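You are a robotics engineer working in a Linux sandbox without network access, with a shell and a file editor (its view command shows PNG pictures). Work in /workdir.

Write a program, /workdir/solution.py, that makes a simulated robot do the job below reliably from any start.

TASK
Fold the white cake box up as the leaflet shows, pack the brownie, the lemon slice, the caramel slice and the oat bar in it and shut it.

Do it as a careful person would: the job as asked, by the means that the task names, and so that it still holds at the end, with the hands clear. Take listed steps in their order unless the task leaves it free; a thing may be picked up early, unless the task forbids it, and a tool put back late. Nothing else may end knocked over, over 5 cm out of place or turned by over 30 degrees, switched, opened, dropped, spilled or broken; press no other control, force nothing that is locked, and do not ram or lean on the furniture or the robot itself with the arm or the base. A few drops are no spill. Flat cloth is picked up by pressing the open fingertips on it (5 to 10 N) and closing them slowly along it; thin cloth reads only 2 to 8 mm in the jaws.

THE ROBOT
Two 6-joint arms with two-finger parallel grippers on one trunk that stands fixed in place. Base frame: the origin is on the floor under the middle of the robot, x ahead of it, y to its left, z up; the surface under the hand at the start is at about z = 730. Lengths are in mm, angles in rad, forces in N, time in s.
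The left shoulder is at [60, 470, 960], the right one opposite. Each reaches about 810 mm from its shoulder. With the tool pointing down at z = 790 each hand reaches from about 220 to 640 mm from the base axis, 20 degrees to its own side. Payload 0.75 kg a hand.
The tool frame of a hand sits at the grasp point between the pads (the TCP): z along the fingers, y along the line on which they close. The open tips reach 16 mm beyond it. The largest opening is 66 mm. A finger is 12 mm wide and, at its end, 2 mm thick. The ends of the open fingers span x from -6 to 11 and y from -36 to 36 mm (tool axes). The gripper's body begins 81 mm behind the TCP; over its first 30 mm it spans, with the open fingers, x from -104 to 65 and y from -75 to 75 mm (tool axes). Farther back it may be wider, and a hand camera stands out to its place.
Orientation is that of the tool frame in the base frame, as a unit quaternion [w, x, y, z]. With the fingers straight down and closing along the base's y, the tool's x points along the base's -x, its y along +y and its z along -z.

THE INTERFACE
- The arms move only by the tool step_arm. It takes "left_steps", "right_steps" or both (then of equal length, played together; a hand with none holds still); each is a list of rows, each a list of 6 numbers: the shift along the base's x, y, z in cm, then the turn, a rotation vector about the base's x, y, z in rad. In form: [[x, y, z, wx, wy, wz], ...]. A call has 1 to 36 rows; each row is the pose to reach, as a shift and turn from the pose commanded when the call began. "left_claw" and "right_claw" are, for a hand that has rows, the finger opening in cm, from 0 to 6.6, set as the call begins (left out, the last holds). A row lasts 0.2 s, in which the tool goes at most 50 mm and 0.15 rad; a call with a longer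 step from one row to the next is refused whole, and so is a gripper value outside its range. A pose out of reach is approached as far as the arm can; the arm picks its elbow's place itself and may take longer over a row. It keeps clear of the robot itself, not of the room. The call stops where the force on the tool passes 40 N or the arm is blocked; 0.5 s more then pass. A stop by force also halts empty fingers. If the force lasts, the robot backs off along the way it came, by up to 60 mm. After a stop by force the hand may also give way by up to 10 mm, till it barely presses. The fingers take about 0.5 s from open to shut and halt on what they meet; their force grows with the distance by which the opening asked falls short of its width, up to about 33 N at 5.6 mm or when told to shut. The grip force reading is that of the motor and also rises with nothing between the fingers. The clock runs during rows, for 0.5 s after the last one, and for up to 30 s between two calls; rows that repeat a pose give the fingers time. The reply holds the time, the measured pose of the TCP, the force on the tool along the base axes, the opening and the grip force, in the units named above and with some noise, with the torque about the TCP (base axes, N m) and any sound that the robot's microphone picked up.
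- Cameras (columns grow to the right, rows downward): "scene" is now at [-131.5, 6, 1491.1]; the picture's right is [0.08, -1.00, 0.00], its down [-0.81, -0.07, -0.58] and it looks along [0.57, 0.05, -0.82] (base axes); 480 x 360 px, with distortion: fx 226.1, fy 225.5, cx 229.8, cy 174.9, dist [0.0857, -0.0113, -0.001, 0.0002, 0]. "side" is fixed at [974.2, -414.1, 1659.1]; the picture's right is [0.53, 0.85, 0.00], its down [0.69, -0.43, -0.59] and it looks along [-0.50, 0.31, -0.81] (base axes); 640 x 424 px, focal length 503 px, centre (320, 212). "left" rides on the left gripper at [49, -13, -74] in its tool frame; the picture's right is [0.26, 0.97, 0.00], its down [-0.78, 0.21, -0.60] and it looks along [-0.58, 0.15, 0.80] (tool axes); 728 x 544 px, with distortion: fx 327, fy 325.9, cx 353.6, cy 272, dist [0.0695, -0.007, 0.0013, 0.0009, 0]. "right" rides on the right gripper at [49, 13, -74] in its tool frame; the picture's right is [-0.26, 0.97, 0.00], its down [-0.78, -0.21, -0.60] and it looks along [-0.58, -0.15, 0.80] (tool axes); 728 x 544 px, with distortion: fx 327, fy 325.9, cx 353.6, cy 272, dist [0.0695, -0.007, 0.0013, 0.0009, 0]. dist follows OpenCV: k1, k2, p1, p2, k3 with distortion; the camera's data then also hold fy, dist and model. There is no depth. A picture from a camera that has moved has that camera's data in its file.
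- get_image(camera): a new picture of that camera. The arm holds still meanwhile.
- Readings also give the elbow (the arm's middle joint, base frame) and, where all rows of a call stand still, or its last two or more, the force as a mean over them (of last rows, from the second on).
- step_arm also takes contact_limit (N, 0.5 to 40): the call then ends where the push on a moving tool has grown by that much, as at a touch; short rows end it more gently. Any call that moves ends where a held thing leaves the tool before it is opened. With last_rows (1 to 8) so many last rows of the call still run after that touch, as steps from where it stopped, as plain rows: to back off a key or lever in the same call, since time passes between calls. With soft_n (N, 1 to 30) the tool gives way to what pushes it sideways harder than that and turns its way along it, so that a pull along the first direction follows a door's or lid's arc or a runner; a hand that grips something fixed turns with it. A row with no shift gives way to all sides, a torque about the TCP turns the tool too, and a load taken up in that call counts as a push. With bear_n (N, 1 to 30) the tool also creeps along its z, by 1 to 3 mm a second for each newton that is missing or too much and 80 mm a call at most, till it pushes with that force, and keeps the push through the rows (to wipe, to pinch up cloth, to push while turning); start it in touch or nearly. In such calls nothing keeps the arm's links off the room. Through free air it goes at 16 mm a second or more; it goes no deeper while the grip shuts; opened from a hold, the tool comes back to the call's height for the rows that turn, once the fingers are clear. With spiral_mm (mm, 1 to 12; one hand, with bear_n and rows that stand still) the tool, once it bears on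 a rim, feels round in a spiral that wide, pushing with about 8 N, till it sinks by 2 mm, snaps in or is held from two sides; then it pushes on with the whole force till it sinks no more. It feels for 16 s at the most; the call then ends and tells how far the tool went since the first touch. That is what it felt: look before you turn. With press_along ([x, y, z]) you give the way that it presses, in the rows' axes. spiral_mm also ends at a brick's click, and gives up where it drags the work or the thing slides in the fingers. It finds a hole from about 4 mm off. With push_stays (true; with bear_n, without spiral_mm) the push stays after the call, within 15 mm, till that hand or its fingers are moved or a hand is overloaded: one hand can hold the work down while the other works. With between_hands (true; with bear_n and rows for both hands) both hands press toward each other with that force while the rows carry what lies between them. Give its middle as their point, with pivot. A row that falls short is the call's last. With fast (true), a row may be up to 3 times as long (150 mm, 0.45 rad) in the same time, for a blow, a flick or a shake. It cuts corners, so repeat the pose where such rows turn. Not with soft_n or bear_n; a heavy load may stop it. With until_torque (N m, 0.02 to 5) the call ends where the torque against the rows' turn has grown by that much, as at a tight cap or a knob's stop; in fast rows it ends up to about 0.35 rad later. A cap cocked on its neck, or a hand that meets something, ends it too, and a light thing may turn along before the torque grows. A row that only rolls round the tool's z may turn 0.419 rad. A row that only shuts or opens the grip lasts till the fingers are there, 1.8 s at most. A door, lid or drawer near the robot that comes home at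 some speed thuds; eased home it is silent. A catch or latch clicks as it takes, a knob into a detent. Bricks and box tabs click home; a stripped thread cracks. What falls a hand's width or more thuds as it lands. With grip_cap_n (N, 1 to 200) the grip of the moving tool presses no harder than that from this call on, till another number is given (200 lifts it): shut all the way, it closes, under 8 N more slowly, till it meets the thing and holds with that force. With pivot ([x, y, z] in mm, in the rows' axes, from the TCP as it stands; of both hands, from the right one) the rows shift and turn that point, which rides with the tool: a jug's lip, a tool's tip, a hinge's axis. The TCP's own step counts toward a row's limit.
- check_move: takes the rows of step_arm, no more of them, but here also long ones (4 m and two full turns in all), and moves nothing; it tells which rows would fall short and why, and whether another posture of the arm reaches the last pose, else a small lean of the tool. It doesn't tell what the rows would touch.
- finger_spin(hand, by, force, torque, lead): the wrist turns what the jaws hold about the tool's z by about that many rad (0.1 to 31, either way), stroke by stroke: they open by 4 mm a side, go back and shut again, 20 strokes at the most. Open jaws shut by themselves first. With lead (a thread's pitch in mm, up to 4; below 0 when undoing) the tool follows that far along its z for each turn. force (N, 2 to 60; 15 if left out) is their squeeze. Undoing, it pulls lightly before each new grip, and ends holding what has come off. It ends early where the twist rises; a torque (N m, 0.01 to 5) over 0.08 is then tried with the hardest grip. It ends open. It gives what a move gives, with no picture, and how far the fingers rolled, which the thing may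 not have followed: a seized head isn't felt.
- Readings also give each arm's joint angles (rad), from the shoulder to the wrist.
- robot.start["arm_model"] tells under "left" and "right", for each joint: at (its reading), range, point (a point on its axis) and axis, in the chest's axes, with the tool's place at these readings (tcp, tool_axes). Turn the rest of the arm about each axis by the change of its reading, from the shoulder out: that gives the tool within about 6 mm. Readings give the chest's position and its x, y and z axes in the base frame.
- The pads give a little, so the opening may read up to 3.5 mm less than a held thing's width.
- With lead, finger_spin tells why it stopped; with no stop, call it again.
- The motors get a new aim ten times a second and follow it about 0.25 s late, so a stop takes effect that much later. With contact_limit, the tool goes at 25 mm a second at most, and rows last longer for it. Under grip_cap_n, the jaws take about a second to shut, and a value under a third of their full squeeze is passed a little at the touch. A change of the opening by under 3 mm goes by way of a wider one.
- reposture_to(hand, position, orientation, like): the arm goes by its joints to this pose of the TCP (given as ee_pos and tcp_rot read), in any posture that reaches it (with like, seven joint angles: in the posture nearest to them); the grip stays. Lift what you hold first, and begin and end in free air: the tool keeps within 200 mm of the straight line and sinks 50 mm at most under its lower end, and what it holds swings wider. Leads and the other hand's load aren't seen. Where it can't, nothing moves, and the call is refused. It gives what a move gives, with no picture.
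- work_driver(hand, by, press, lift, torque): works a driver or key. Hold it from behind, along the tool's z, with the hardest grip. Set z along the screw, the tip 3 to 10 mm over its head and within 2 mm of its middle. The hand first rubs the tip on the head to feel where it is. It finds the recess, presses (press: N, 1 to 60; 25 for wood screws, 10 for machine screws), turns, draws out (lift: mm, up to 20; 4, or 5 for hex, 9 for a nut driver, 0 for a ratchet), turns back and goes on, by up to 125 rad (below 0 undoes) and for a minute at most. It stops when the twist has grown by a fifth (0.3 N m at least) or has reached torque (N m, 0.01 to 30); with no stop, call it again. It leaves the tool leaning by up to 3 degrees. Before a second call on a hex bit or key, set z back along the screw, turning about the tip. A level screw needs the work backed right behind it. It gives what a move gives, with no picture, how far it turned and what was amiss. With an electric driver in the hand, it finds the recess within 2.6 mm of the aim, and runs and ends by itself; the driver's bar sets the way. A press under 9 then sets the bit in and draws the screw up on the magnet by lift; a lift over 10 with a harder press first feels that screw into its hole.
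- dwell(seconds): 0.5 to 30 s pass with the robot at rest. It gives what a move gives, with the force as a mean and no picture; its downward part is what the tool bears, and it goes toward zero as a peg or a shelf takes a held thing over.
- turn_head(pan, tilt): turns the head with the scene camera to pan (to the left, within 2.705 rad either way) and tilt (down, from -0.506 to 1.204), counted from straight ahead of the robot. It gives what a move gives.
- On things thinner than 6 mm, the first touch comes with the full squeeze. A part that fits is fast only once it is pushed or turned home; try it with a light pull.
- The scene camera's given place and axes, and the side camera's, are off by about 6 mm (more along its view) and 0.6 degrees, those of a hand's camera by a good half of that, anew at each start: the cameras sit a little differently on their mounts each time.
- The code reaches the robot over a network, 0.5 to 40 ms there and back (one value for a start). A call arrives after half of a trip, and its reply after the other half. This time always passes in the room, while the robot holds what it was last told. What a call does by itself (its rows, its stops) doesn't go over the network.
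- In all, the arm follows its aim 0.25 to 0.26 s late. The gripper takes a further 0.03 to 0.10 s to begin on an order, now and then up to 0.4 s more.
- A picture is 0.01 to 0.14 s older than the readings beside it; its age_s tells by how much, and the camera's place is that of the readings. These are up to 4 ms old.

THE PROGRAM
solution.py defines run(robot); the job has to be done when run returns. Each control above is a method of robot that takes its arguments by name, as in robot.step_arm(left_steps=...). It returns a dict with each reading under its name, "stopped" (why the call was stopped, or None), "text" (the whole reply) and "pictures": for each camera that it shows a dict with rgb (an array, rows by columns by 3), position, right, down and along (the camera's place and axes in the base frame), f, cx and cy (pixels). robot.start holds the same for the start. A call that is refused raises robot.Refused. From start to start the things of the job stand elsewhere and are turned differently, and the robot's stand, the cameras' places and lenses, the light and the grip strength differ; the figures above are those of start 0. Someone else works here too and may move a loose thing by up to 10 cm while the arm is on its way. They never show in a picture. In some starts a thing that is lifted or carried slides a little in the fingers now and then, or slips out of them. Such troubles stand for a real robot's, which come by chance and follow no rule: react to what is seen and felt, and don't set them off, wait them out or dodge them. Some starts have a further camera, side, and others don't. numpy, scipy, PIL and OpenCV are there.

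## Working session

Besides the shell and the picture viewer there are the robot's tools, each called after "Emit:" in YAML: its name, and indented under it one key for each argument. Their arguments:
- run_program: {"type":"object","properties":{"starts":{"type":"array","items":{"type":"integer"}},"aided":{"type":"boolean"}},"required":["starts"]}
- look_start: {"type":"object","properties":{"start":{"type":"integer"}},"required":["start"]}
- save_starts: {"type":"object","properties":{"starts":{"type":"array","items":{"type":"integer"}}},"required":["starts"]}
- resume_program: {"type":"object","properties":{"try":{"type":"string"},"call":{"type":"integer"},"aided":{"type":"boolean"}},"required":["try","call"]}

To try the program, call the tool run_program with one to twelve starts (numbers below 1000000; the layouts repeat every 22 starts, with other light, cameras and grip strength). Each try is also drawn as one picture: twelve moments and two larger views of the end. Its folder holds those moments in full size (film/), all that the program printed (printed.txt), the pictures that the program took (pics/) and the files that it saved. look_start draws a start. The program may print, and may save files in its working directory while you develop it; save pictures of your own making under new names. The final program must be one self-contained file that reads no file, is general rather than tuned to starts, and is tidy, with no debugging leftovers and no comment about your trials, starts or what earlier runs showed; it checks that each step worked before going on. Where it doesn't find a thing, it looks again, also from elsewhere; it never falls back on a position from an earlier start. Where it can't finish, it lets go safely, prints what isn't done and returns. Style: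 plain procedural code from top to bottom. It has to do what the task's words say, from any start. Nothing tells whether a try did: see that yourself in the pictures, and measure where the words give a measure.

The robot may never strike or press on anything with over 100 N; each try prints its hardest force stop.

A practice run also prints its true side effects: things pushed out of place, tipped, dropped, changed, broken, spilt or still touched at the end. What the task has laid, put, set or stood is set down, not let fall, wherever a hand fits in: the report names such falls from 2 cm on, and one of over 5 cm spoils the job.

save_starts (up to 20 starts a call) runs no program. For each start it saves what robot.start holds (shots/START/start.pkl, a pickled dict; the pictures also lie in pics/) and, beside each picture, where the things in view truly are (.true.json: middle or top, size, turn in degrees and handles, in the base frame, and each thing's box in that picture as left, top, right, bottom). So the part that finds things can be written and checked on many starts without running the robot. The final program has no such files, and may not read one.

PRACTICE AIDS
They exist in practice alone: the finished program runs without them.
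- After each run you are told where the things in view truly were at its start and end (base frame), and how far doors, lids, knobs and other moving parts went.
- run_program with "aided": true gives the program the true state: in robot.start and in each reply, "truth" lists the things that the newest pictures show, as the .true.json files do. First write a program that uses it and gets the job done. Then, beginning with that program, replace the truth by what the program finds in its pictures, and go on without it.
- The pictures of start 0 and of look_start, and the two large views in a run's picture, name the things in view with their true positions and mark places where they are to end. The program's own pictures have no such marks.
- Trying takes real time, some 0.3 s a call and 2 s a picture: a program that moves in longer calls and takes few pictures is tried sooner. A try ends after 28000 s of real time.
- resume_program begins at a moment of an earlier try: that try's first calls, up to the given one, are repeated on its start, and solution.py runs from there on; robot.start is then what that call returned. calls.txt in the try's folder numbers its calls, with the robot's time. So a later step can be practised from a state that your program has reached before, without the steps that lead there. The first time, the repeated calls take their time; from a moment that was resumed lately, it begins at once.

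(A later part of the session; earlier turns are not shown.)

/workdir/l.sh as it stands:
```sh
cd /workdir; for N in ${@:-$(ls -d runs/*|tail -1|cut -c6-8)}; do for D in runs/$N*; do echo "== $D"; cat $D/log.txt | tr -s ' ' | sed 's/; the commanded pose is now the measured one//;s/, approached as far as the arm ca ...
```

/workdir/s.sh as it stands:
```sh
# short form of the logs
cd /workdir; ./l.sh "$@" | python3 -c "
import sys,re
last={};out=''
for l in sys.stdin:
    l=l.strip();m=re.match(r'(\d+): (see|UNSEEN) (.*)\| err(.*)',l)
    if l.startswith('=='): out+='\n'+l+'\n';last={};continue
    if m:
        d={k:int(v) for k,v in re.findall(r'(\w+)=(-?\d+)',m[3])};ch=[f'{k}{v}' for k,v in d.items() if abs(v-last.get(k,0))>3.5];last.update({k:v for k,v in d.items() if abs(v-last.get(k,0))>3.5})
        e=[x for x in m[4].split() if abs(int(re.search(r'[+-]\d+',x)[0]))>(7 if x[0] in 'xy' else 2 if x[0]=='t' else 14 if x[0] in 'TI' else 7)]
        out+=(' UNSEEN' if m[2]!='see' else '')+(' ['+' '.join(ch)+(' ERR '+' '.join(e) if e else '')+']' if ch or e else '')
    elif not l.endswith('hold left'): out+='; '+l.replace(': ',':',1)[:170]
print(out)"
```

Emit:
run_program:
  starts: [234,235,239,240,241,233]
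  aided: true

```text
start 234: the program ran to its end; ended at 1265 s after 447 calls; force stops 0; side effects: none; picture: runs/150_start234/film.png
truly, at the start (base frame, mm): white cake box middle [338.0, -112.0, 731.0], turned -171.0 degrees; brownie middle [503.0, 244.0, 746.0], turned 107.0 degrees; white cake box inside top [338.0, -114.0, 733.0], turned -171.0 degrees; lemon slice middle [435.0, 220.0, 744.0], turned 102.0 degrees; caramel slice middle [366.0, 200.0, 745.0], turned 100.0 degrees; oat bar middle [294.0, 190.0, 745.0], turned 106.0 degrees; chimney biscuit middle [468.0, 428.0, 766.0], turned -90.0 degrees; forked tree biscuit middle [516.0, 428.0, 776.0], turned -90.0 degrees; white cake box front wall middle [321.0, -1.0, 731.0], turned to -0.0 degrees (shut 90.0, open 0.0); forked tree biscuit middle [564.0, 428.0, 776.0], turned -90.0 degrees; white cake box back wall middle [355.0, -223.0, 731.0], turned to -0.0 degrees (shut 90.0, open 0.0); white cake box right side middle [212.0, -131.0, 731.0], turned to 0.0 degrees (shut 90.0, open 0.0); small steel tray middle [400.0, 214.0, 735.0], turned 104.0 degrees; white cake box left side middle [464.0, -93.0, 731.0], turned to 0.0 degrees (shut 90.0, open 0.0); white cake box wall top middle [317.0, 27.0, 731.0], turned to -0.0 degrees (shut 90.0, open 0.0); fence biscuit middle [468.0, 513.0, 760.0], turned -90.0 degrees
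truly, at the end (base frame, mm): white cake box middle [379.0, -47.0, 731.0], turned 180.0 degrees; brownie middle [328.0, -2.0, 745.0], turned 90.0 degrees; white cake box inside top [379.0, -48.0, 733.0], turned 180.0 degrees; caramel slice middle [383.0, -87.0, 744.0], turned 90.0 degrees; oat bar middle [434.0, -17.0, 744.0], turned 90.0 degrees; chimney biscuit middle [468.0, 428.0, 766.0], turned -90.0 degrees; forked tree biscuit middle [516.0, 428.0, 776.0], turned -90.0 degrees; fence biscuit middle [468.0, 513.0, 760.0], turned -90.0 degrees; snowman biscuit middle [516.0, 513.0, 775.0], turned -90.0 degrees; forked tree biscuit middle [564.0, 428.0, 776.0], turned -90.0 degrees; pointed tree biscuit middle [564.0, 513.0, 781.0], turned -90.0 degrees; fence biscuit middle [468.0, 598.0, 760.0], turned -90.0 degrees; small biscuit holder middle [540.0, 513.0, 739.0], turned -90.0 degrees; gingerbread man middle [516.0, 598.0, 774.0], turned -90.0 degrees; small steel tray middle [400.0, 214.0, 735.0], turned 104.0 degrees; white cake box back wall middle [379.0, -133.0, 757.0], turned to 89.8 degrees (shut 90.0, open 0.0)
truly, parts that move: white cake box front wall turns from 90 (shut) to 0 (open) degrees: -0 at the start, -0.1 to 90.6 on the way, 89.5 at the end; white cake box back wall turns from 90 (shut) to 0 (open) degrees: -0 at the start, -1 to 90.5 on the way, 89.8 at the end; white cake box right side turns from 90 (shut) to 0 (open) degrees: 0 at the start, 0 to 147.9 on the way, 89.4 at the end; white cake box left side turns from 90 (shut) to 0 (open) degrees: 0 at the start, 0 to 161.4 on the way, 89.8 at the end; white cake box wall top turns from 90 (shut) to 0 (open) degrees: -0 at the start, -0.3 to 81.8 on the way, 81.6 at the end; white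 cake box lid flap turns from 90 (shut) to 0 (open) degrees: 0 at the start, 0 to 117.7 on the way, 88.3 at the end; white cake box lid turns from 90 (shut) to 0 (open) degrees: 0 at the start, -1.9 to 91.9 on the way, 91.9 at the end; white cake box left lid wing turns from 90 (shut) to 0 (open) degrees: 0 at the start, 0 to 168.9 on the way, 90.1 at the end

start 235: the program ran to its end; ended at 1260 s after 440 calls; force stops 0; side effects: none; picture: runs/150_start235/film.png
truly, at the start (base frame, mm): white cake box middle [396.0, -79.0, 731.0], turned 161.0 degrees; brownie middle [269.0, 283.0, 746.0], turned -95.0 degrees; white cake box inside top [395.0, -80.0, 733.0], turned 161.0 degrees; lemon slice middle [341.0, 281.0, 744.0], turned -100.0 degrees; caramel slice middle [413.0, 273.0, 745.0], turned -102.0 degrees; oat bar middle [483.0, 257.0, 745.0], turned -96.0 degrees; white cake box right side middle [276.0, -37.0, 731.0], turned to 0.0 degrees (shut 90.0, open 0.0); white cake box front wall middle [432.0, 27.0, 731.0], turned to -0.0 degrees (shut 90.0, open 0.0); white cake box right front ear middle [312.0, 69.0, 731.0], turned to -0.0 degrees (shut 90.0, open 0.0); small steel tray middle [377.0, 273.0, 735.0], turned -98.0 degrees; white cake box wall top middle [442.0, 55.0, 731.0], turned to -0.0 degrees (shut 90.0, open 0.0); white cake box back wall middle [359.0, -185.0, 731.0], turned to -0.0 degrees (shut 90.0, open 0.0); white cake box right back ear middle [239.0, -143.0, 731.0], turned to 0.0 degrees (shut 90.0, open 0.0); chimney biscuit middle [468.0, 478.0, 766.0], turned -90.0 degrees; white cake box inner wall middle [451.0, 82.0, 731.0], turned to -0.0 degrees (shut 90.0, open 0.0); white cake box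 left side middle [516.0, -120.0, 731.0], turned to 0.0 degrees (shut 90.0, open 0.0)
truly, at the end (base frame, mm): white cake box middle [379.0, -48.0, 731.0], turned 180.0 degrees; brownie middle [434.0, -3.0, 745.0], turned -90.0 degrees; white cake box inside top [379.0, -50.0, 733.0], turned 180.0 degrees; lemon slice middle [381.0, -89.0, 743.0], turned -90.0 degrees; caramel slice middle [382.0, -12.0, 744.0], turned -89.0 degrees; oat bar middle [327.0, -17.0, 744.0], turned -90.0 degrees; chimney biscuit middle [468.0, 478.0, 766.0], turned -90.0 degrees; forked tree biscuit middle [516.0, 478.0, 776.0], turned -90.0 degrees; small steel tray middle [377.0, 273.0, 735.0], turned -98.0 degrees; forked tree biscuit middle [564.0, 478.0, 776.0], turned -90.0 degrees; fence biscuit middle [468.0, 563.0, 760.0], turned -90.0 degrees; snowman biscuit middle [516.0, 563.0, 775.0], turned -90.0 degrees; pointed tree biscuit middle [564.0, 563.0, 781.0], turned -90.0 degrees; white cake box back wall middle [379.0, -135.0, 757.0], turned to 89.8 degrees (shut 90.0, open 0.0); small biscuit holder middle [540.0, 563.0, 739.0], turned -90.0 degrees; white cake box left back ear middle [452.0, -132.0, 757.0], turned to 89.6 degrees (shut 90.0, open 0.0)
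truly, parts that move: white cake box right side turns from 90 (shut) to 0 (open) degrees: 0 at the start, 0 to 148.9 on the way, 89.5 at the end; white cake box front wall turns from 90 (shut) to 0 (open) degrees: -0 at the start, -0.4 to 90.5 on the way, 89.4 at the end; white cake box right front ear turns from 90 (shut) to 0 (open) degrees: -0 at the start, -30.6 to 146.7 on the way, 89.6 at the end; white cake box wall top turns from 90 (shut) to 0 (open) degrees: -0 at the start, -0.7 to 93.6 on the way, 91.8 at the end; white cake box back wall turns from 90 (shut) to 0 (open) degrees: -0 at the start, -1.1 to 90.5 on the way, 89.8 at the end; white cake box right back ear turns from 90 (shut) to 0 (open) degrees: 0 at the start, -31 to 148.7 on the way, 89.6 at the end; white cake box inner wall turns from 90 (shut) to 0 (open) degrees: -0 at the start, -0 to 133.1 on the way, 87.4 at the end; white cake box left side turns from 90 (shut) to 0 (open) degrees: 0 at the start, 0 to 151.9 on the way, 89.5 at the end

start 239: the program ran to its end; ended at 1297 s after 454 calls; force stops 0; side effects: lemon slice broken; picture: runs/150_start239/film.png
truly, at the start (base frame, mm): white cake box middle [393.0, -79.0, 731.0], turned -157.0 degrees; brownie middle [345.0, 219.0, 746.0], turned -89.0 degrees; white cake box inside top [393.0, -80.0, 733.0], turned -157.0 degrees; lemon slice middle [418.0, 222.0, 744.0], turned -94.0 degrees; caramel slice middle [490.0, 221.0, 745.0], turned -96.0 degrees; oat bar middle [561.0, 211.0, 745.0], turned -90.0 degrees; white cake box right front ear middle [231.0, -26.0, 731.0], turned to -0.0 degrees (shut 90.0, open 0.0); white cake box right side middle [276.0, -129.0, 731.0], turned to 0.0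 degrees (shut 90.0, open 0.0); white cake box front wall middle [348.0, 24.0, 731.0], turned to -0.0 degrees (shut 90.0, open 0.0); white cake box wall top middle [337.0, 51.0, 731.0], turned to -0.0 degrees (shut 90.0, open 0.0); white cake box inner wall middle [325.0, 77.0, 731.0], turned to -0.0 degrees (shut 90.0, open 0.0); chimney biscuit middle [518.0, 478.0, 766.0], turned -90.0 degrees; white cake box right back ear middle [320.0, -232.0, 731.0], turned to 0.0 degrees (shut 90.0, open 0.0); white cake box back wall middle [437.0, -182.0, 731.0], turned to -0.0 degrees (shut 90.0, open 0.0); forked tree biscuit middle [566.0, 478.0, 776.0], turned -90.0 degrees; white cake box left front ear middle [464.0, 75.0, 731.0], turned to -0.0 degrees (shut 90.0, open 0.0)
truly, at the end (base frame, mm): white cake box middle [382.0, -46.0, 731.0], turned 179.0 degrees; brownie middle [330.0, -92.0, 745.0], turned -91.0 degrees; white cake box inside top [382.0, -47.0, 733.0], turned 179.0 degrees; lemon slice middle [385.0, -7.0, 743.0], turned -91.0 degrees; caramel slice middle [386.0, -89.0, 744.0], turned -91.0 degrees; oat bar middle [323.0, -15.0, 744.0], turned -89.0 degrees; chimney biscuit middle [518.0, 478.0, 766.0], turned -90.0 degrees; forked tree biscuit middle [566.0, 478.0, 776.0], turned -90.0 degrees; fence biscuit middle [518.0, 563.0, 760.0], turned -90.0 degrees; small steel tray middle [454.0, 218.0, 735.0], turned -92.0 degrees; snowman biscuit middle [566.0, 563.0, 775.0], turned -90.0 degrees; forked tree biscuit middle [614.0, 478.0, 776.0], turned -90.0 degrees; white cake box back wall middle [380.0, -132.0, 757.0], turned to 89.5 degrees (shut 90.0, open 0.0); white cake box left back ear middle [453.0, -131.0, 757.0], turned to 89.6 degrees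 (shut 90.0, open 0.0); white cake box right back ear middle [307.0, -127.0, 757.0], turned to 89.6 degrees (shut 90.0, open 0.0); pointed tree biscuit middle [614.0, 563.0, 781.0], turned -90.0 degrees
truly, parts that move: white cake box right front ear turns from 90 (shut) to 0 (open) degrees: -0 at the start, -27.9 to 146.8 on the way, 89.6 at the end; white cake box right side turns from 90 (shut) to 0 (open) degrees: 0 at the start, 0 to 148.2 on the way, 89.5 at the end; white cake box front wall turns from 90 (shut) to 0 (open) degrees: -0 at the start, -0.1 to 90.6 on the way, 89.4 at the end; white cake box wall top turns from 90 (shut) to 0 (open) degrees: -0 at the start, -0.2 to 91.8 on the way, 90 at the end; white cake box inner wall turns from 90 (shut) to 0 (open) degrees: -0 at the start, -0 to 130.8 on the way, 89.2 at the end; white cake box right back ear turns from 90 (shut) to 0 (open) degrees: 0 at the start, -28.3 to 152.6 on the way, 89.6 at the end; white cake box back wall turns from 90 (shut) to 0 (open) degrees: -0 at the start, -0.9 to 90.5 on the way, 89.5 at the end; white cake box left front ear turns from 90 (shut) to 0 (open) degrees: -0 at the start, -26.4 to 149.4 on the way, 89.6 at the end

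start 240: the program ran to its end; ended at 1554 s after 511 calls; force stops 1, the hardest at 40 N; side effects: none; picture: runs/150_start240/film.png
truly, at the start (base frame, mm): white cake box middle [418.0, -88.0, 731.0], turned 173.0 degrees; brownie middle [426.0, 234.0, 746.0], turned -83.0 degrees; white cake box inside top [418.0, -89.0, 733.0], turned 173.0 degrees; lemon slice middle [497.0, 246.0, 744.0], turned -88.0 degrees; caramel slice middle [569.0, 253.0, 745.0], turned -90.0 degrees; oat bar middle [641.0, 250.0, 745.0], turned -84.0 degrees; white cake box right side middle [292.0, -73.0, 731.0], turned to 0.0 degrees (shut 90.0, open 0.0); white cake box right front ear middle [305.0, 39.0, 731.0], turned to -0.0 degrees (shut 90.0, open 0.0); white cake box right back ear middle [279.0, -184.0, 731.0], turned to 0.0 degrees (shut 90.0, open 0.0); white cake box front wall middle [431.0, 24.0, 731.0], turned to -0.0 degrees (shut 90.0, open 0.0); white cake box back wall middle [405.0, -199.0, 731.0], turned to -0.0 degrees (shut 90.0, open 0.0); white cake box wall top middle [434.0, 53.0, 731.0], turned to -0.0 degrees (shut 90.0, open 0.0); white cake box inner wall middle [437.0, 81.0, 731.0], turned to -0.0 degrees (shut 90.0, open 0.0); small steel tray middle [533.0, 245.0, 735.0], turned -86.0 degrees; white cake box right lid wing middle [277.0, -296.0, 731.0], turned to 0.0 degrees (shut 90.0, open 0.0); chimney biscuit middle [518.0, 478.0, 766.0], turned -90.0 degrees
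truly, at the end (base frame, mm): white cake box middle [390.0, 66.0, 731.0], turned -171.0 degrees; brownie middle [439.0, 111.0, 745.0], turned -81.0 degrees; white cake box inside top [390.0, 64.0, 733.0], turned -171.0 degrees; lemon slice middle [386.0, 99.0, 743.0], turned -79.0 degrees; caramel slice middle [402.0, 20.0, 744.0], turned -80.0 degrees; oat bar middle [336.0, 82.0, 744.0], turned -80.0 degrees; chimney biscuit middle [518.0, 478.0, 766.0], turned -90.0 degrees; forked tree biscuit middle [566.0, 478.0, 776.0], turned -90.0 degrees; fence biscuit middle [518.0, 563.0, 760.0], turned -90.0 degrees; snowman biscuit middle [566.0, 563.0, 775.0], turned -90.0 degrees; forked tree biscuit middle [614.0, 478.0, 776.0], turned -90.0 degrees; white cake box wall top middle [377.0, 148.0, 783.0], turned to 86.1 degrees (shut 90.0, open 0.0); small steel tray middle [533.0, 245.0, 735.0], turned -86.0 degrees; white cake box left front ear middle [449.0, 159.0, 758.0], turned to 89.6 degrees (shut 90.0, open 0.0); white cake box front wall middle [377.0, 151.0, 757.0], turned to 89.4 degrees (shut 90.0, open 0.0); white cake box inner wall middle [378.0, 144.0, 758.0], turned to 93.1 degrees (shut 90.0, open 0.0)
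truly, parts that move: white cake box right side turns from 90 (shut) to 0 (open) degrees: 0 at the start, 0 to 147.9 on the way, 89 at the end; white cake box right front ear turns from 90 (shut) to 0 (open) degrees: -0 at the start, -27.8 to 149.1 on the way, 89.6 at the end; white cake box right back ear turns from 90 (shut) to 0 (open) degrees: 0 at the start, -27.8 to 151.4 on the way, 88.7 at the end; white cake box front wall turns from 90 (shut) to 0 (open) degrees: -0 at the start, -0.1 to 90.6 on the way, 89.4 at the end; white cake box back wall turns from 90 (shut) to 0 (open) degrees: -0 at the start, -1.1 to 90.5 on the way, 52.5 at the end; white cake box wall top turns from 90 (shut) to 0 (open) degrees: -0 at the start, -0.3 to 87.5 on the way, 86.1 at the end; white cake box inner wall turns from 90 (shut) to 0 (open) degrees: -0 at the start, -0 to 131.6 on the way, 93.1 at the end; white cake box right lid wing turns from 90 (shut) to 0 (open) degrees: 0 at the start, 0 to 161.8 on the way, 87.7 at the end

start 241: the program ran to its end; ended at 1350 s after 461 calls; force stops 0; side effects: none; picture: runs/150_start241/film.png
truly, at the start (base frame, mm): white cake box middle [482.0, -128.0, 731.0], turned -174.0 degrees; brownie middle [419.0, 217.0, 746.0], turned -69.0 degrees; white cake box inside top [482.0, -130.0, 733.0], turned -174.0 degrees; lemon slice middle [486.0, 246.0, 744.0], turned -74.0 degrees; caramel slice middle [554.0, 270.0, 745.0], turned -76.0 degrees; oat bar middle [624.0, 285.0, 745.0], turned -70.0 degrees; small steel tray middle [521.0, 254.0, 735.0], turned -72.0 degrees; white cake box inner wall middle [465.0, 40.0, 731.0], turned to -0.0 degrees (shut 90.0, open 0.0); white cake box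 wall top middle [468.0, 12.0, 731.0], turned to -0.0 degrees (shut 90.0, open 0.0); white cake box right front ear middle [344.0, -29.0, 731.0], turned to -0.0 degrees (shut 90.0, open 0.0); white cake box front wall middle [471.0, -17.0, 731.0], turned to -0.0 degrees (shut 90.0, open 0.0); white cake box right side middle [355.0, -141.0, 731.0], turned to 0.0 degrees (shut 90.0, open 0.0); white cake box right back ear middle [366.0, -252.0, 731.0], turned to 0.0 degrees (shut 90.0, open 0.0); white cake box left front ear middle [597.0, -4.0, 731.0], turned to -0.0 degrees (shut 90.0, open 0.0); chimney biscuit middle [568.0, 478.0, 766.0], turned -90.0 degrees; white cake box back wall middle [493.0, -240.0, 731.0], turned to -0.0 degrees (shut 90.0, open 0.0)
truly, at the end (base frame, mm): white cake box middle [382.0, -42.0, 731.0], turned 179.0 degrees; white cake box inside top [382.0, -44.0, 733.0], turned 179.0 degrees; lemon slice middle [384.0, -6.0, 743.0], turned -90.0 degrees; caramel slice middle [385.0, -85.0, 744.0], turned -90.0 degrees; oat bar middle [332.0, -12.0, 744.0], turned -90.0 degrees; chimney biscuit middle [568.0, 478.0, 766.0], turned -90.0 degrees; white cake box back wall middle [381.0, -129.0, 757.0], turned to 89.7 degrees (shut 90.0, open 0.0); forked tree biscuit middle [616.0, 478.0, 776.0], turned -90.0 degrees; small steel tray middle [521.0, 254.0, 735.0], turned -72.0 degrees; fence biscuit middle [568.0, 563.0, 760.0], turned -90.0 degrees; white cake box left back ear middle [454.0, -126.0, 757.0], turned to 89.6 degrees (shut 90.0, open 0.0); white cake box right back ear middle [308.0, -124.0, 757.0], turned to 89.6 degrees (shut 90.0, open 0.0); snowman biscuit middle [616.0, 563.0, 775.0], turned -90.0 degrees; forked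 tree biscuit middle [664.0, 478.0, 776.0], turned -90.0 degrees; fence biscuit middle [568.0, 648.0, 760.0], turned -90.0 degrees; white cake box lid middle [382.0, -47.0, 780.0], turned to 92.2 degrees (shut 90.0, open 0.0)
truly, parts that move: white cake box inner wall turns from 90 (shut) to 0 (open) degrees: -0 at the start, -0 to 134.4 on the way, 89.2 at the end; white cake box wall top turns from 90 (shut) to 0 (open) degrees: -0 at the start, -0.2 to 91.8 on the way, 90 at the end; white cake box right front ear turns from 90 (shut) to 0 (open) degrees: -0 at the start, -27.8 to 150.8 on the way, 89.6 at the end; white cake box front wall turns from 90 (shut) to 0 (open) degrees: -0 at the start, -0.2 to 90.6 on the way, 89.4 at the end; white cake box right side turns from 90 (shut) to 0 (open) degrees: 0 at the start, 0 to 148.1 on the way, 89.5 at the end; white cake box right back ear turns from 90 (shut) to 0 (open) degrees: 0 at the start, -27.9 to 149.8 on the way, 89.6 at the end; white cake box left front ear turns from 90 (shut) to 0 (open) degrees: -0 at the start, -30.7 to 146.9 on the way, 89.6 at the end; white cake box back wall turns from 90 (shut) to 0 (open) degrees: -0 at the start, -1 to 90.5 on the way, 89.7 at the end

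start 233: the program ran to its end; ended at 1400 s after 494 calls; force stops 1, the hardest at 40 N; side effects: none; picture: runs/150_start233/film.png
truly, at the start (base frame, mm): white cake box middle [426.0, -54.0, 731.0], turned -171.0 degrees; brownie middle [276.0, 260.0, 746.0], turned -93.0 degrees; white cake box inside top [426.0, -56.0, 733.0], turned -171.0 degrees; lemon slice middle [348.0, 259.0, 744.0], turned -98.0 degrees; caramel slice middle [420.0, 253.0, 745.0], turned -100.0 degrees; oat bar middle [491.0, 239.0, 745.0], turned -94.0 degrees; white cake box right side middle [300.0, -75.0, 731.0], turned to 0.0 degrees (shut 90.0, open 0.0); white cake box right front ear middle [282.0, 36.0, 731.0], turned to -0.0 degrees (shut 90.0, open 0.0); white cake box front wall middle [407.0, 57.0, 731.0], turned to -0.0 degrees (shut 90.0, open 0.0); white cake box wall top middle [402.0, 85.0, 731.0], turned to -0.0 degrees (shut 90.0, open 0.0); white cake box right back ear middle [319.0, -185.0, 731.0], turned to 0.0 degrees (shut 90.0, open 0.0); white cake box back wall middle [444.0, -165.0, 731.0], turned to -0.0 degrees (shut 90.0, open 0.0); white cake box inner wall middle [398.0, 113.0, 731.0], turned to -0.0 degrees (shut 90.0, open 0.0); small steel tray middle [383.0, 252.0, 735.0], turned -96.0 degrees; white cake box left side middle [551.0, -33.0, 731.0], turned to 0.0 degrees (shut 90.0, open 0.0); chimney biscuit middle [468.0, 478.0, 766.0], turned -90.0 degrees
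truly, at the end (base frame, mm): white cake box middle [382.0, -46.0, 731.0], turned 180.0 degrees; brownie middle [436.0, -1.0, 745.0], turned -90.0 degrees; white cake box inside top [382.0, -48.0, 733.0], turned 180.0 degrees; lemon slice middle [384.0, -11.0, 743.0], turned -90.0 degrees; caramel slice middle [385.0, -87.0, 744.0], turned -90.0 degrees; oat bar middle [331.0, -12.0, 744.0], turned -90.0 degrees; chimney biscuit middle [468.0, 478.0, 766.0], turned -90.0 degrees; forked tree biscuit middle [516.0, 478.0, 776.0], turned -90.0 degrees; fence biscuit middle [468.0, 563.0, 760.0], turned -90.0 degrees; forked tree biscuit middle [564.0, 478.0, 776.0], turned -90.0 degrees; snowman biscuit middle [516.0, 563.0, 775.0], turned -90.0 degrees; small steel tray middle [383.0, 252.0, 735.0], turned -96.0 degrees; pointed tree biscuit middle [564.0, 563.0, 781.0], turned -90.0 degrees; white cake box back wall middle [382.0, -133.0, 757.0], turned to 89.4 degrees (shut 90.0, open 0.0); small biscuit holder middle [540.0, 563.0, 739.0], turned -90.0 degrees; white cake box left back ear middle [455.0, -130.0, 757.0], turned to 89.6 degrees (shut 90.0, open 0.0)
truly, parts that move: white cake box right side turns from 90 (shut) to 0 (open) degrees: 0 at the start, 0 to 148.3 on the way, 89.5 at the end; white cake box right front ear turns from 90 (shut) to 0 (open) degrees: -0 at the start, -28.1 to 150 on the way, 89.6 at the end; white cake box front wall turns from 90 (shut) to 0 (open) degrees: -0 at the start, -0.2 to 90.6 on the way, 89.4 at the end; white cake box wall top turns from 90 (shut) to 0 (open) degrees: -0 at the start, -0.4 to 94.1 on the way, 91.8 at the end; white cake box right back ear turns from 90 (shut) to 0 (open) degrees: 0 at the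 start, -28.5 to 148.9 on the way, 89.6 at the end; white cake box back wall turns from 90 (shut) to 0 (open) degrees: -0 at the start, -1.5 to 90.5 on the way, 89.4 at the end; white cake box inner wall turns from 90 (shut) to 0 (open) degrees: -0 at the start, -0 to 133.3 on the way, 87.4 at the end; white cake box left side turns from 90 (shut) to 0 (open) degrees: 0 at the start, 0 to 149.3 on the way, 89.5 at the end
```

```bash
cd /workdir && ./s.sh 150
```

```text
== runs/150_start233
; 2:calibrate; 51:fold_walls; 51:drag_blank [x395 y-143]; 57:drag_blank [x389]; 68:prise far wall [Sf8 y-148]; 78:prise far wall [Sf24 x384]; 88:sweep far wall [Sf85 Eff-14 x377 ERR Ebf+11]; 95:carry_box [Ebf-14 x415] [Sf89]; 106:prise near wall [Sn18]; 116:sweep near wall [Sn88 Efn-12 Ebn-12]; 123:fold_ears; 123:push_ear near right [Ebn85 x422 y-143]; 135:push_ear near left [Efn88]; 147:carry_box [th4 I4 x351 y-151]; 154:push_ear far right [Ebf86]; 166:push_ear far left [Eff90]; 178:fold_front; 179:prise inner [T5 y-163]; 190:prise inner [I16 y-172]; 200:carry_box [y-151]; 207:crease_front [F25 I44]; 221:carry_box [x364 y-138]; 228:lock_front [F53 T48 I38 ERR I-30]; 250:lock_front; 258:STOP stopped in row 1 (right hand): the force on the tool passed its limit at 40 N (the readings are from after the stop); the commanded pose is now the me [T41 I76 y-142]; 271:lock_front; 284:heard: click, click [F89 T86 I94 Ebn89]; 293:fold_lid; 295:carry_box [th0 Ebn83 x407 y-53]; 306:prise near wing [Wn4]; 316:prise near wing; 326:prise near wing [Wn21]; 336:sweep near wing [Wn92 x412] [Ebf82]; 344:prise far wing [Wf21]; 354:sweep far wing [Ebn87 Sf83 Ebf78 Wf97 x405 y-60] [x409]; 362:prise flap [Fl19]; 372:sweep flap [Fl61 y-56]; 378:fold_back; 378:carry_box [Ebn83 Sf89 Ebf84 x379 y-48]; 385:raise_lid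 [B25 Wf90]; 398:pack; 404:move_cake oat bar; 420:move_cake caramel slice; 436:move_cake lemon slice; 452:move_cake brownie; 466:shut; 466:lower_lid [B93 L84 Fl115 Sn93 Ebn90 Ebf90 ERR L-9 Fl+28] [B88 L92 ERR Fl+28]; 494:The box is folded, packed and shut.
== runs/150_start234
; 2:calibrate; 48:fold_walls; 48:drag_blank [x376 y-150]; 58:prise far wall [Sf4 y-154]; 68:prise far wall [Sf21 x372]; 78:sweep far wall [Sf84 Eff-14 Ebf-9 x363 y-158]; 84:sweep far wall [Sf95 Eff-41 Ebf-40]; 91:carry_box [Sf89 x412 y-146]; 102:prise near wall [Sn18]; 112:sweep near wall [I5 Sn87 Efn-12 Ebn-12]; 119:fold_ears; 119:push_ear near right [Ebn90 x417]; 131:push_ear near left [Efn91]; 143:carry_box [th4 x353]; 150:push_ear far right [Ebf89 y-152 ERR Eff-18]; 162:push_ear far left [Eff89]; 174:fold_front; 175:prise inner [T4 y-159]; 186:prise inner [F-4 I19 x357 y-167]; 196:carry_box [x352 y-149]; 203:crease_front [F25 I46]; 217:carry_box [x363 y-140]; 224:lock_front; 239:heard: click, click [F88 T86 I94]; 246:fold_lid; 248:carry_box [th0 x406 y-55] [Wn4]; 259:prise near wing [Wn20]; 269:sweep near wing [Ebn86 Wn92]; 277:prise far wing; 287:prise far wing [Wf11]; 297:prise far wing [Wf27]; 307:sweep far wing [Ebf84 Wf100]; 315:prise flap [Fl18]; 325:sweep flap [Fl62 Ebf88]; 331:fold_back; 331:carry_box [x381 y-46]; 338:raise_lid [B24 Wf90]; 351:pack; 357:move_cake brownie; 373:move_cake lemon slice; 389:move_cake caramel slice; 405:move_cake oat bar; 419:shut; 419:lower_lid [B92 L85 Fl70 Sn92 Ebn90 ERR Fl-18] [x376 ERR Fl-18]; 447:The box is folded, packed and shut.
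== runs/150_start235
; 2:calibrate; 49:fold_walls; 49:drag_blank [th-6 x388 y-137]; 55:drag_blank [x383 y-145]; 66:prise far wall [Sf18]; 76:sweep far wall [Sf89 Eff-19 Ebf-18 x378]; 83:carry_box [th-1 x417] [Ebn4]; 94:prise near wall [Sn18]; 104:sweep near wall [Sn88 Efn-14 Ebn-14]; 111:fold_ears; 111:push_ear near right [Ebn88 x423 y-149]; 123:push_ear near left [Efn87]; 135:carry_box [th3 I4 x354]; 142:push_ear far right [Ebf88 y-153]; 154:push_ear far left [Eff89]; 166:fold_front; 167:prise inner [x359 y-161]; 178:prise inner [th7 T5 I12 y-171]; 188:carry_box [x353 y-154]; 195:crease_front [F24 I43]; 209:carry_box [th3 x365 y-140]; 216:lock_front; 229:heard: click, click [F89 T86 I94]; 238:fold_lid; 240:carry_box [x407 y-55]; 251:prise near wing [Wn20]; 261:sweep near wing [Wn95]; 269:prise far wing [Wf25]; 279:sweep far wing [th-1 Wf101]; 287:prise flap [Fl19]; 297:sweep flap [Fl60]; 303:fold_back; 303:carry_box [x382 y-48]; 310:raise_lid [B24 Wn91 Wf89]; 323:pack; 329:move_cake oat bar; 338:STOP stopped in row 8 (left hand): the held thing left the tool; 350:move_cake oat bar; 366:move_cake caramel slice; 382:move_cake lemon slice [Fl64]; 398:move_cake brownie; 412:cake err brownie [-2.8 7.9 85.8] 100; 412:shut; 412:lower_lid [B92 L86 Fl71 ERR Fl-17] [ ERR Fl-17]; 440:The box is folded, packed and shut.
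== runs/150_start239
; 2:calibrate; 52:fold_walls; 52:drag_blank [th7 Sn15 x384 y-149 ERR Sn+15]; 58:drag_blank [x391 y-153 ERR Sn+16]; 65:drag_blank [Ebn-4 x382 y-149 ERR Sn+17] [ ERR Sn+17]; 75:prise far wall [th3 Sf7 ERR Sn+17]; 85:prise far wall [Sf24 x378 ERR Sn+17]; 95:sweep far wall [I4 Sf86 Eff-10 Ebf-11 x371 ERR Sn+17]; 102:carry_box [th-1 x415 ERR Sn+17] [Sn1 Ebn1]; 113:prise near wall [Sn18]; 123:sweep near wall [Sn88 Efn-12 Ebn-12]; 130:fold_ears; 130:push_ear near right [Ebn89 x423]; 142:push_ear near left [Efn88]; 154:carry_box [th4 x352]; 161:push_ear far right [Ebf88]; 173:push_ear far left [Eff90 x356]; 185:fold_front; 186:prise inner [T4 I9 y-157]; 197:prise inner [I17 x360 y-166]; 207:carry_box [x353 y-152]; 214:crease_front [F25 T9 I40]; 228:carry_box [x366 y-138]; 235:lock_front; 248:heard: click, click [F88 T86 I94]; 257:fold_lid; 259:carry_box [th0 x408 y-55] [Wn6]; 270:prise near wing [Wn19]; 280:sweep near wing [Wn93 Sf90] [Ebf84]; 288:prise far wing [Wf9]; 298:prise far wing [Wf25]; 308:sweep far wing [Wf101]; 316:prise flap [Fl20]; 326:sweep flap [Fl62]; 332:fold_back; 332:carry_box [x382 y-48]; 339:raise_lid [B26 Wf89]; 352:pack [Ebf88]; 358:move_cake oat bar [y-44]; 374:move_cake caramel slice [Ebn85]; 390:move_cake lemon slice; 400:STOP stopped in row 9 (left hand): the held thing left the tool; 412:move_cake brownie; 426:shut; 426:lower_lid [B89 L88 Ebn90 Sf96 ERR Fl-23] [L92 ERR Fl-23]; 454:The box is folded, packed and shut.
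== runs/150_start240
; 2:calibrate; 48:fold_walls; 48:drag_blank [th-5 x396 y-135]; 54:drag_blank [x387 y-144]; 65:prise far wall [Sf6 x383]; 75:prise far wall [Sf24]; 85:sweep far wall [Sf91 Eff-13 x378 ERR Ebf+12]; 92:carry_box [th0 Ebf-14 x416 y-148]; 103:prise near wall [Sn18]; 113:sweep near wall [Sn87 Efn-12 Ebn-12]; 120:fold_ears; 120:push_ear near right [Ebn88 x421]; 132:push_ear near left [Efn89]; 144:carry_box [x352]; 151:push_ear far right [th4 Ebf87]; 163:push_ear far left [Eff90]; 175:fold_front; 176:prise inner [I14 x356 y-156]; 186:crease_front [F24 I47]; 200:carry_box [x367 y-139]; 207:lock_front; 215:STOP stopped in row 1 (left hand): the held thing left the tool; 222:heard: click, click [F88 T86 I94]; 240:fold_lid; 242:carry_box [th0 x407 y-54]; 253:prise near wing [Wn17]; 263:sweep near wing [Wn97] [Ebf83]; 271:prise far wing [Sf87 Wf21 ERR Wf+14]; 281:sweep far wing [th-7 Wf53 x403 y-63]; 287:carry_box [th-1 y-52]; 298:sweep far wing [Wf103] [x408]; 306:prise flap [Fl20]; 316:sweep flap [Fl62]; 322:fold_back; 322:carry_box [x380 y-44]; 329:raise_lid [B25 Wn90 Wf90]; 342:pack [Ebf87]; 348:move_cake oat bar; 364:move_cake caramel slice [Ebn84 y-40]; 380:move_cake lemon slice; 396:move_cake brownie; 404:cake err brownie [-2.3 -7.9 89.1] 110; 404:move_cake brownie; 418:shut; 418:lower_lid [B52 L55 Fl23 Ebn90]; 443:lower_lid; 447:STOP stopped in row 14 (right hand): the force on the tool passed its limit at 40 N (the readings are from after the stop); the commanded pose is now the m [th8 B76 L34 x411 y-44 ERR B+23 L-20 y-23]; 469:lower_lid UNSEEN [B90 L91 Fl89 ERR B+38 L+36 Fl+66 x+21 y-110] UNSEEN [ ERR B+38 L+36 Fl+66 x+21 y-110]; 505:Not finished: the box can't be made out. Not done: shutting the lid.
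== runs/150_start241
; 2:calibrate; 51:fold_walls; 51:drag_blank UNSEEN [x380 y-150 ERR th-3 x-18 y-8] [x399 y-145]; 68:drag_blank [x382]; 78:prise far wall [y-153]; 88:prise far wall [Sf18 x375]; 98:sweep far wall [Sf88 Eff-13 Ebf-12 x370]; 105:carry_box [x415 y-147]; 116:prise near wall [Sn18]; 126:sweep near wall [Sn88 Efn-12 Ebn-11 x419]; 133:fold_ears; 133:push_ear near right [Ebn86 x423 y-143]; 145:push_ear near left [Efn92 x427 y-147]; 157:carry_box [th4 x353]; 164:push_ear far right [Ebf84]; 176:push_ear far left [Eff88]; 188:fold_front; 189:prise inner UNSEEN [T4 I9 x358 y-157]; 210:crease_front [F23 I43]; 224:carry_box [x366 y-138]; 231:lock_front; 244:heard: click, click [F89 T86 I94]; 253:fold_lid; 255:carry_box [th0 x407 y-55]; 266:prise near wing [Wn20]; 276:sweep near wing [Wn96]; 284:prise far wing [L5 Wf17 ERR Wf+8]; 294:sweep far wing [th-7 Sf82 Ebf78 Wf52 x403 y-66]; 300:carry_box [th-1 L0 Sf89 Ebf84 x407 y-51]; 311:sweep far wing [L4 Wf103]; 319:prise flap [Fl4]; 329:prise flap [Fl19]; 339:sweep flap [Fl62]; 345:fold_back; 345:carry_box [x383]; 352:raise_lid [B24 L-1 Wn90 Wf90]; 365:pack [y-47]; 371:move_cake oat bar; 387:move_cake caramel slice; 403:move_cake lemon slice; 419:move_cake brownie; 433:cake err brownie [ 6.3 -0.1 -24.5] 100; 433:shut; 433:lower_lid [B92 L86 Fl71 Ebf90 ERR Fl-17] [B85 L93 Sn92 y-43 ERR Fl-17]; 461:The box is folded, packed and shut.
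```

```bash
cd /workdir; ls; wc -l src/*.py; cat src/a_arm.py
```

```text
__pycache__
b.sh
dev
l.sh
pics
q.sh
r.sh
runs
s.sh
shots
solution.py
src
start0
t.sh
  268 src/a_arm.py
  372 src/b_see.py
  150 src/c_cal.py
   60 src/d_cake.py
  196 src/e_work.py
  280 src/f_fold.py
  194 src/g_pack.py
   93 src/h_run.py
 1613 total
"""Fold the cake box, pack the four cakes in it and shut it.

Lengths are in mm and angles in rad. A hand's pose is the point midway between the
ends of its fingers together with the rotation matrix of its tool frame.
"""
import itertools
import re

import cv2
import numpy as np
from scipy.ndimage import gaussian_filter, map_coordinates
from scipy.spatial.transform import Rotation

DEG = np.pi / 180
EX, EY, EZ = np.eye(3)
HANDS = ("left", "right")
SIGN = {"left": 1.0, "right": -1.0}
TABLE = 730.0


class GiveUp(Exception):
    """A step could not be finished."""


class Stopped(Exception):
    """The robot cut a move short."""


def vec(*values):
    return np.array(values, float)


def unit(v):
    return v / np.linalg.norm(v)


def wrap(angle):
    return (angle + np.pi) % (2 * np.pi) - np.pi


def rot(vector):
    return cv2.Rodrigues(np.asarray(vector, float))[0]


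def rotvec(matrix):
    return Rotation.from_matrix(matrix).as_rotvec()


def rot_y(angle):
    c, s = np.cos(angle), np.sin(angle)
    return np.array([[c, 0, s], [0, 1, 0], [-s, 0, c]])


def rot_z(angle):
    c, s = np.cos(angle), np.sin(angle)
    return np.array([[c, -s, 0], [s, c, 0], [0, 0, 1]])


# ---------------------------------------------------------------- the arms

SHOULDER = {hand: vec(60, 470 * SIGN[hand], 960) for hand in HANDS}
UPPER_ARM = vec(59.55, 0, 300)
FOREARM = 300.0
WRIST_TO_TCP = 200.0
TIP = vec(4, 0, 16)
STIFFNESS = vec(80, 230, 230, 30, 60, 15)
DOWN = np.diag([-1.0, 1, -1])

# Corners of the hand, from the fingertips in the tool's axes.
HAND_CORNERS = np.array([(x, way * y, z) for way in (1, -1) for x, y, z in (
    (0, 36, 0), (0, 75, -97), (62, 40, -77), (-108, 25, -97), (-108, 25, -150), (0, 50, -250))], float)

# Per arm: its readings, the pose last aimed at and the one commanded for it, and how far the
# true joints (offset) and the camera (mount) are from the read ones.
ARM = {hand: {"offset": np.zeros(6), "mount": np.zeros(6)} for hand in HANDS}
SOUNDS = []


def forward(hand, q):
    """The pose of a hand at the joint angles q."""
    upper = rot_z(q[0]) @ rot_y(q[1])
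    fore = upper @ rot_y(q[2])
    tool = fore @ rot_z(q[3]) @ rot_y(q[4]) @ rot_z(q[5])
    wrist = SHOULDER[hand] + upper @ UPPER_ARM + fore[:, 2] * FOREARM
    return wrist + tool @ (TIP + EZ * WRIST_TO_TCP), tool


def inverse(hand, point, tool):
    """The joint angles for a pose, with the elbow up and the wrist bent down."""
    wrist = point - tool @ (TIP + EZ * WRIST_TO_TCP) - SHOULDER[hand]
    upper, crook = np.linalg.norm(UPPER_ARM), np.arctan2(UPPER_ARM[0], UPPER_ARM[2])
    bend = np.arccos(np.clip((wrist @ wrist - upper**2 - FOREARM**2) / (2 * upper * FOREARM), -1, 1))
    heading = np.arctan2(wrist[1], wrist[0])
    lean = (np.arctan2(np.hypot(wrist[0], wrist[1]), wrist[2])
            - np.arctan2(FOREARM * np.sin(bend), upper + FOREARM * np.cos(bend)))
    m = (rot_z(heading) @ rot_y(lean + bend)).T @ tool
    return vec(heading, lean - crook, bend + crook, np.arctan2(m[1, 2], m[0, 2]),
               np.arccos(np.clip(m[2, 2], -1, 1)), np.arctan2(m[2, 1], -m[2, 0]))


def slack(q):
    """How far the joints sag beyond their command, and the half width of their dead band."""
    fore = rot_y(q[1] + q[2])
    wrist = fore @ rot_z(q[3])
    along = (wrist @ rot_y(q[4]))[:, 2]
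    moment = vec(-along[1], along[0], 0)
    sag = vec(0, 0.987 * np.sin(q[1] + 0.196) + 0.55 * fore[0, 2] + 0.05 * along[0],
              0.527 * fore[0, 2] + 0.2 * along[0], 0.6 * moment @ fore[:, 2],
              0.3 * moment @ wrist[:, 1] + 0.05, 0)
    band = vec(0.233, 0.231 + 0.431 * sag[1], 0.487, 0.11, 0.11, 0.37)
    return sag * DEG, band * DEG


def read(reply):
    """Takes the readings of a reply over."""
    for hand in HANDS:
        w, x, y, z = reply[hand + "_tcp_rot"]
        tool = Rotation.from_quat([x, y, z, w]).as_matrix()
        ARM[hand]["q"] = inverse(hand, reply[hand + "_ee_pos"] + tool @ TIP, tool)
        ARM[hand]["width"] = reply[hand + "_width"]
        ARM[hand]["force"] = np.array(reply[hand + "_wrist_force"])
        ARM[hand]["torque"] = np.array(reply[hand + "_torque"])
        ARM[hand]["grip"] = reply[hand + "_grip_force"]
    SOUNDS.extend(line for line in reply["text"].splitlines() if "heard" in line)


def pose_of(hand):
    """Where a hand truly is."""
    return forward(hand, ARM[hand]["q"] + ARM[hand]["offset"])


def jacobian(hand, q):
    """How far the fingertips go (m) and turn (rad) for each rad of each joint."""
    point, tool = forward(hand, q)
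    moved = [forward(hand, q + step) for step in np.eye(6) * 1e-5]
    return np.array([np.r_[(p - point) / 1000, rotvec(r @ tool.T)] for p, r in moved]).T * 1e5


def commands_for(hand, poses):
    """The poses to command so that the hand, for all its sag and friction, follows the given ones.

    A third item in a pose is the force with which the fingertips are to push there.
    """
    arm = ARM[hand]
    sag, band = slack(arm["q"])
    lead = np.clip(wrap(inverse(hand, *arm["command"]) + sag - arm["q"]) / band, -1, 1)
    last = arm["q"]
    commands = []
    for pose in poses:
        q = inverse(hand, *pose[:2]) - arm["offset"]
        sag, band = slack(q)
        lead = np.clip(lead + wrap(q - last) / (0.12 * band + 0.02 * DEG), -1, 1)
        strain = jacobian(hand, q).T @ pose[2] / STIFFNESS if len(pose) > 2 else 0
        commands.append(forward(hand, q - sag + lead * band + strain))
        last = q
    return commands


def rows_between(starts, goals, step, turn):
    """Evenly spaced poses of each hand from its start to its goal."""
    rows = 1 + int(max(max(np.linalg.norm(goals[hand][0] - starts[hand][0]) / step,
                           np.linalg.norm(rotvec(goals[hand][1] @ starts[hand][1].T)) / turn) for hand in goals))
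    return [{hand: between(starts[hand], goals[hand], (row + 1) / rows) for hand in goals} for row in range(rows)]


def halted(hands):
    """Notes that a stop has put these hands' commands about where they stood."""
    for hand in hands:
        ARM[hand]["command"] = forward(hand, ARM[hand]["q"] - 0.6 * slack(ARM[hand]["q"])[0])
        ARM[hand]["aim"] = pose_of(hand)
        ARM[hand]["unsure"] = True


def play(robot, paths, claws=None, carrying=False, **options):
    """Takes the hands through their poses, one pose a row; claws are openings in mm.

    Unless carrying, the move goes on if something slips from the fingers, as card does when it is stroked.
    """
    goals = [dict(zip(paths, poses)) for poses in zip(*(commands_for(hand, paths[hand]) for hand in paths))]
    openings = {hand + "_claw": claws[hand] / 10 for hand in paths if hand in (claws or {})}
    aims = {hand: paths[hand][-1] if hand in paths else ARM[hand]["aim"] for hand in HANDS}
    while goals:
        hands = list(goals[0])
        rows = [{hand: ARM[hand]["command"] for hand in hands}]
        for goal in goals:
            rows += rows_between(rows[-1], goal, 45, 0.14)
        rows, goals, steps = rows[1:37], rows[37:], {}
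        for hand in hands:
            point, tool = ARM[hand]["command"]
            steps[hand + "_steps"] = [np.r_[(p - r @ TIP - point + tool @ TIP) / 10, rotvec(r @ tool.T)].tolist()
                                      for p, r, _ in (row[hand] for row in rows)]
        reply = robot.step_arm(**steps, **openings, **options)
        read(reply)
        openings, stop = {}, reply["stopped"] or ""
        for hand in hands:
            ARM[hand]["command"], ARM[hand]["aim"] = rows[-1][hand][:2], aims[hand]
        if "left the tool" in stop and not carrying:
            goals = [{hand: goal.get(hand, ARM[hand]["command"]) for hand in HANDS}
                     for goal in rows[int(re.search(r"\d+", stop).group()) - 1:] + goals]
            halted(HANDS)
        elif stop or "out of reach" in reply["text"]:
            halted([hand for hand in HANDS if stop or hand + " hand out of reach" in reply["text"]])
            raise Stopped(stop or "out of reach")


def between(a, b, share):
    pushes = [pose[2] if len(pose) > 2 else np.zeros(6) for pose in (a, b)]
    return (a[0] + (b[0] - a[0]) * share, rot(rotvec(b[1] @ a[1].T) * share) @ a[1],
            pushes[0] + (pushes[1] - pushes[0]) * share)


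def move(robot, ways, step=25.0, claws=None, **options):
    """Takes the hands through their waypoints in lockstep, by at most step mm a row."""
    paths = {hand: [] for hand in ways}
    last = {hand: ARM[hand]["aim"] for hand in ways}
    for index in range(max(len(way) for way in ways.values())):
        goal = {hand: way[min(index, len(way) - 1)] for hand, way in ways.items()}
        rows = 1 + int(max(max(np.linalg.norm(goal[hand][0] - last[hand][0]) / step,
                               np.linalg.norm(rotvec(goal[hand][1] @ last[hand][1].T)) / 0.09)
                           for hand in ways))
        for hand in ways:
            paths[hand] += [between(last[hand], goal[hand], (row + 1) / rows) for row in range(rows)]
        last = goal
    play(robot, paths, claws, **options)


def raised(pose, height):
    """The pose, lifted if need be to this height over the table."""
    return vec(*pose[0][:2], max(pose[0][2], TABLE + height)), pose[1]


def travel(robot, goals, height=0, claws=None):
    """Takes the hands through free air to their poses: up to the height, across as the joints turn, and down."""
    ways = {}
    for hand, goal in goals.items():
        start, end = raised(ARM[hand]["aim"], height), raised(goal, height)
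        joints = np.linspace(inverse(hand, *start), inverse(hand, *end), 6)[1:-1]
        heights = np.linspace(start[0][2], end[0][2], 6)[1:-1] - TABLE
        across = [raised(forward(hand, q), z) for q, z in zip(joints, heights)]
        ways[hand] = [ARM[hand]["aim"][:2], start] + across + [end, goal, goal]
    move(robot, ways, 35, claws)


def tool_frame(heading, lean, roll):
    """Fingers that lean from straight down toward a heading, rolled about themselves (degrees)."""
    return rot_z(heading * DEG) @ rot_y(-lean * DEG) @ rot_z(roll * DEG) @ DOWN


def stretch(hand, point, tool):
    """How far the wrist is from the shoulder at a pose."""
    return np.linalg.norm(point - tool @ (TIP + EZ * WRIST_TO_TCP) - SHOULDER[hand])


def parked(hand):
    """A pose that leaves the scene camera's view of the table free."""
    return vec(380, 400 * SIGN[hand], TABLE + 240), DOWN


def reset_arms(robot):
    """Sends the arms to their parked poses by their joints, after which their commanded poses are known."""
    for hand in HANDS:
        point, tool = parked(hand)
        x, y, z, w = Rotation.from_matrix(tool).as_quat()
        joints = np.insert(inverse(hand, point, tool) * np.where((1, 0, 0, 1, 0, 1), -SIGN[hand], 1), 2, 0)
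        read(robot.reposture_to(hand=hand, position=(point - tool @ TIP).tolist(), orientation=[w, x, y, z],
                                like=joints.tolist()))
        ARM[hand].update(command=(point, tool), aim=pose_of(hand), unsure=False)
```

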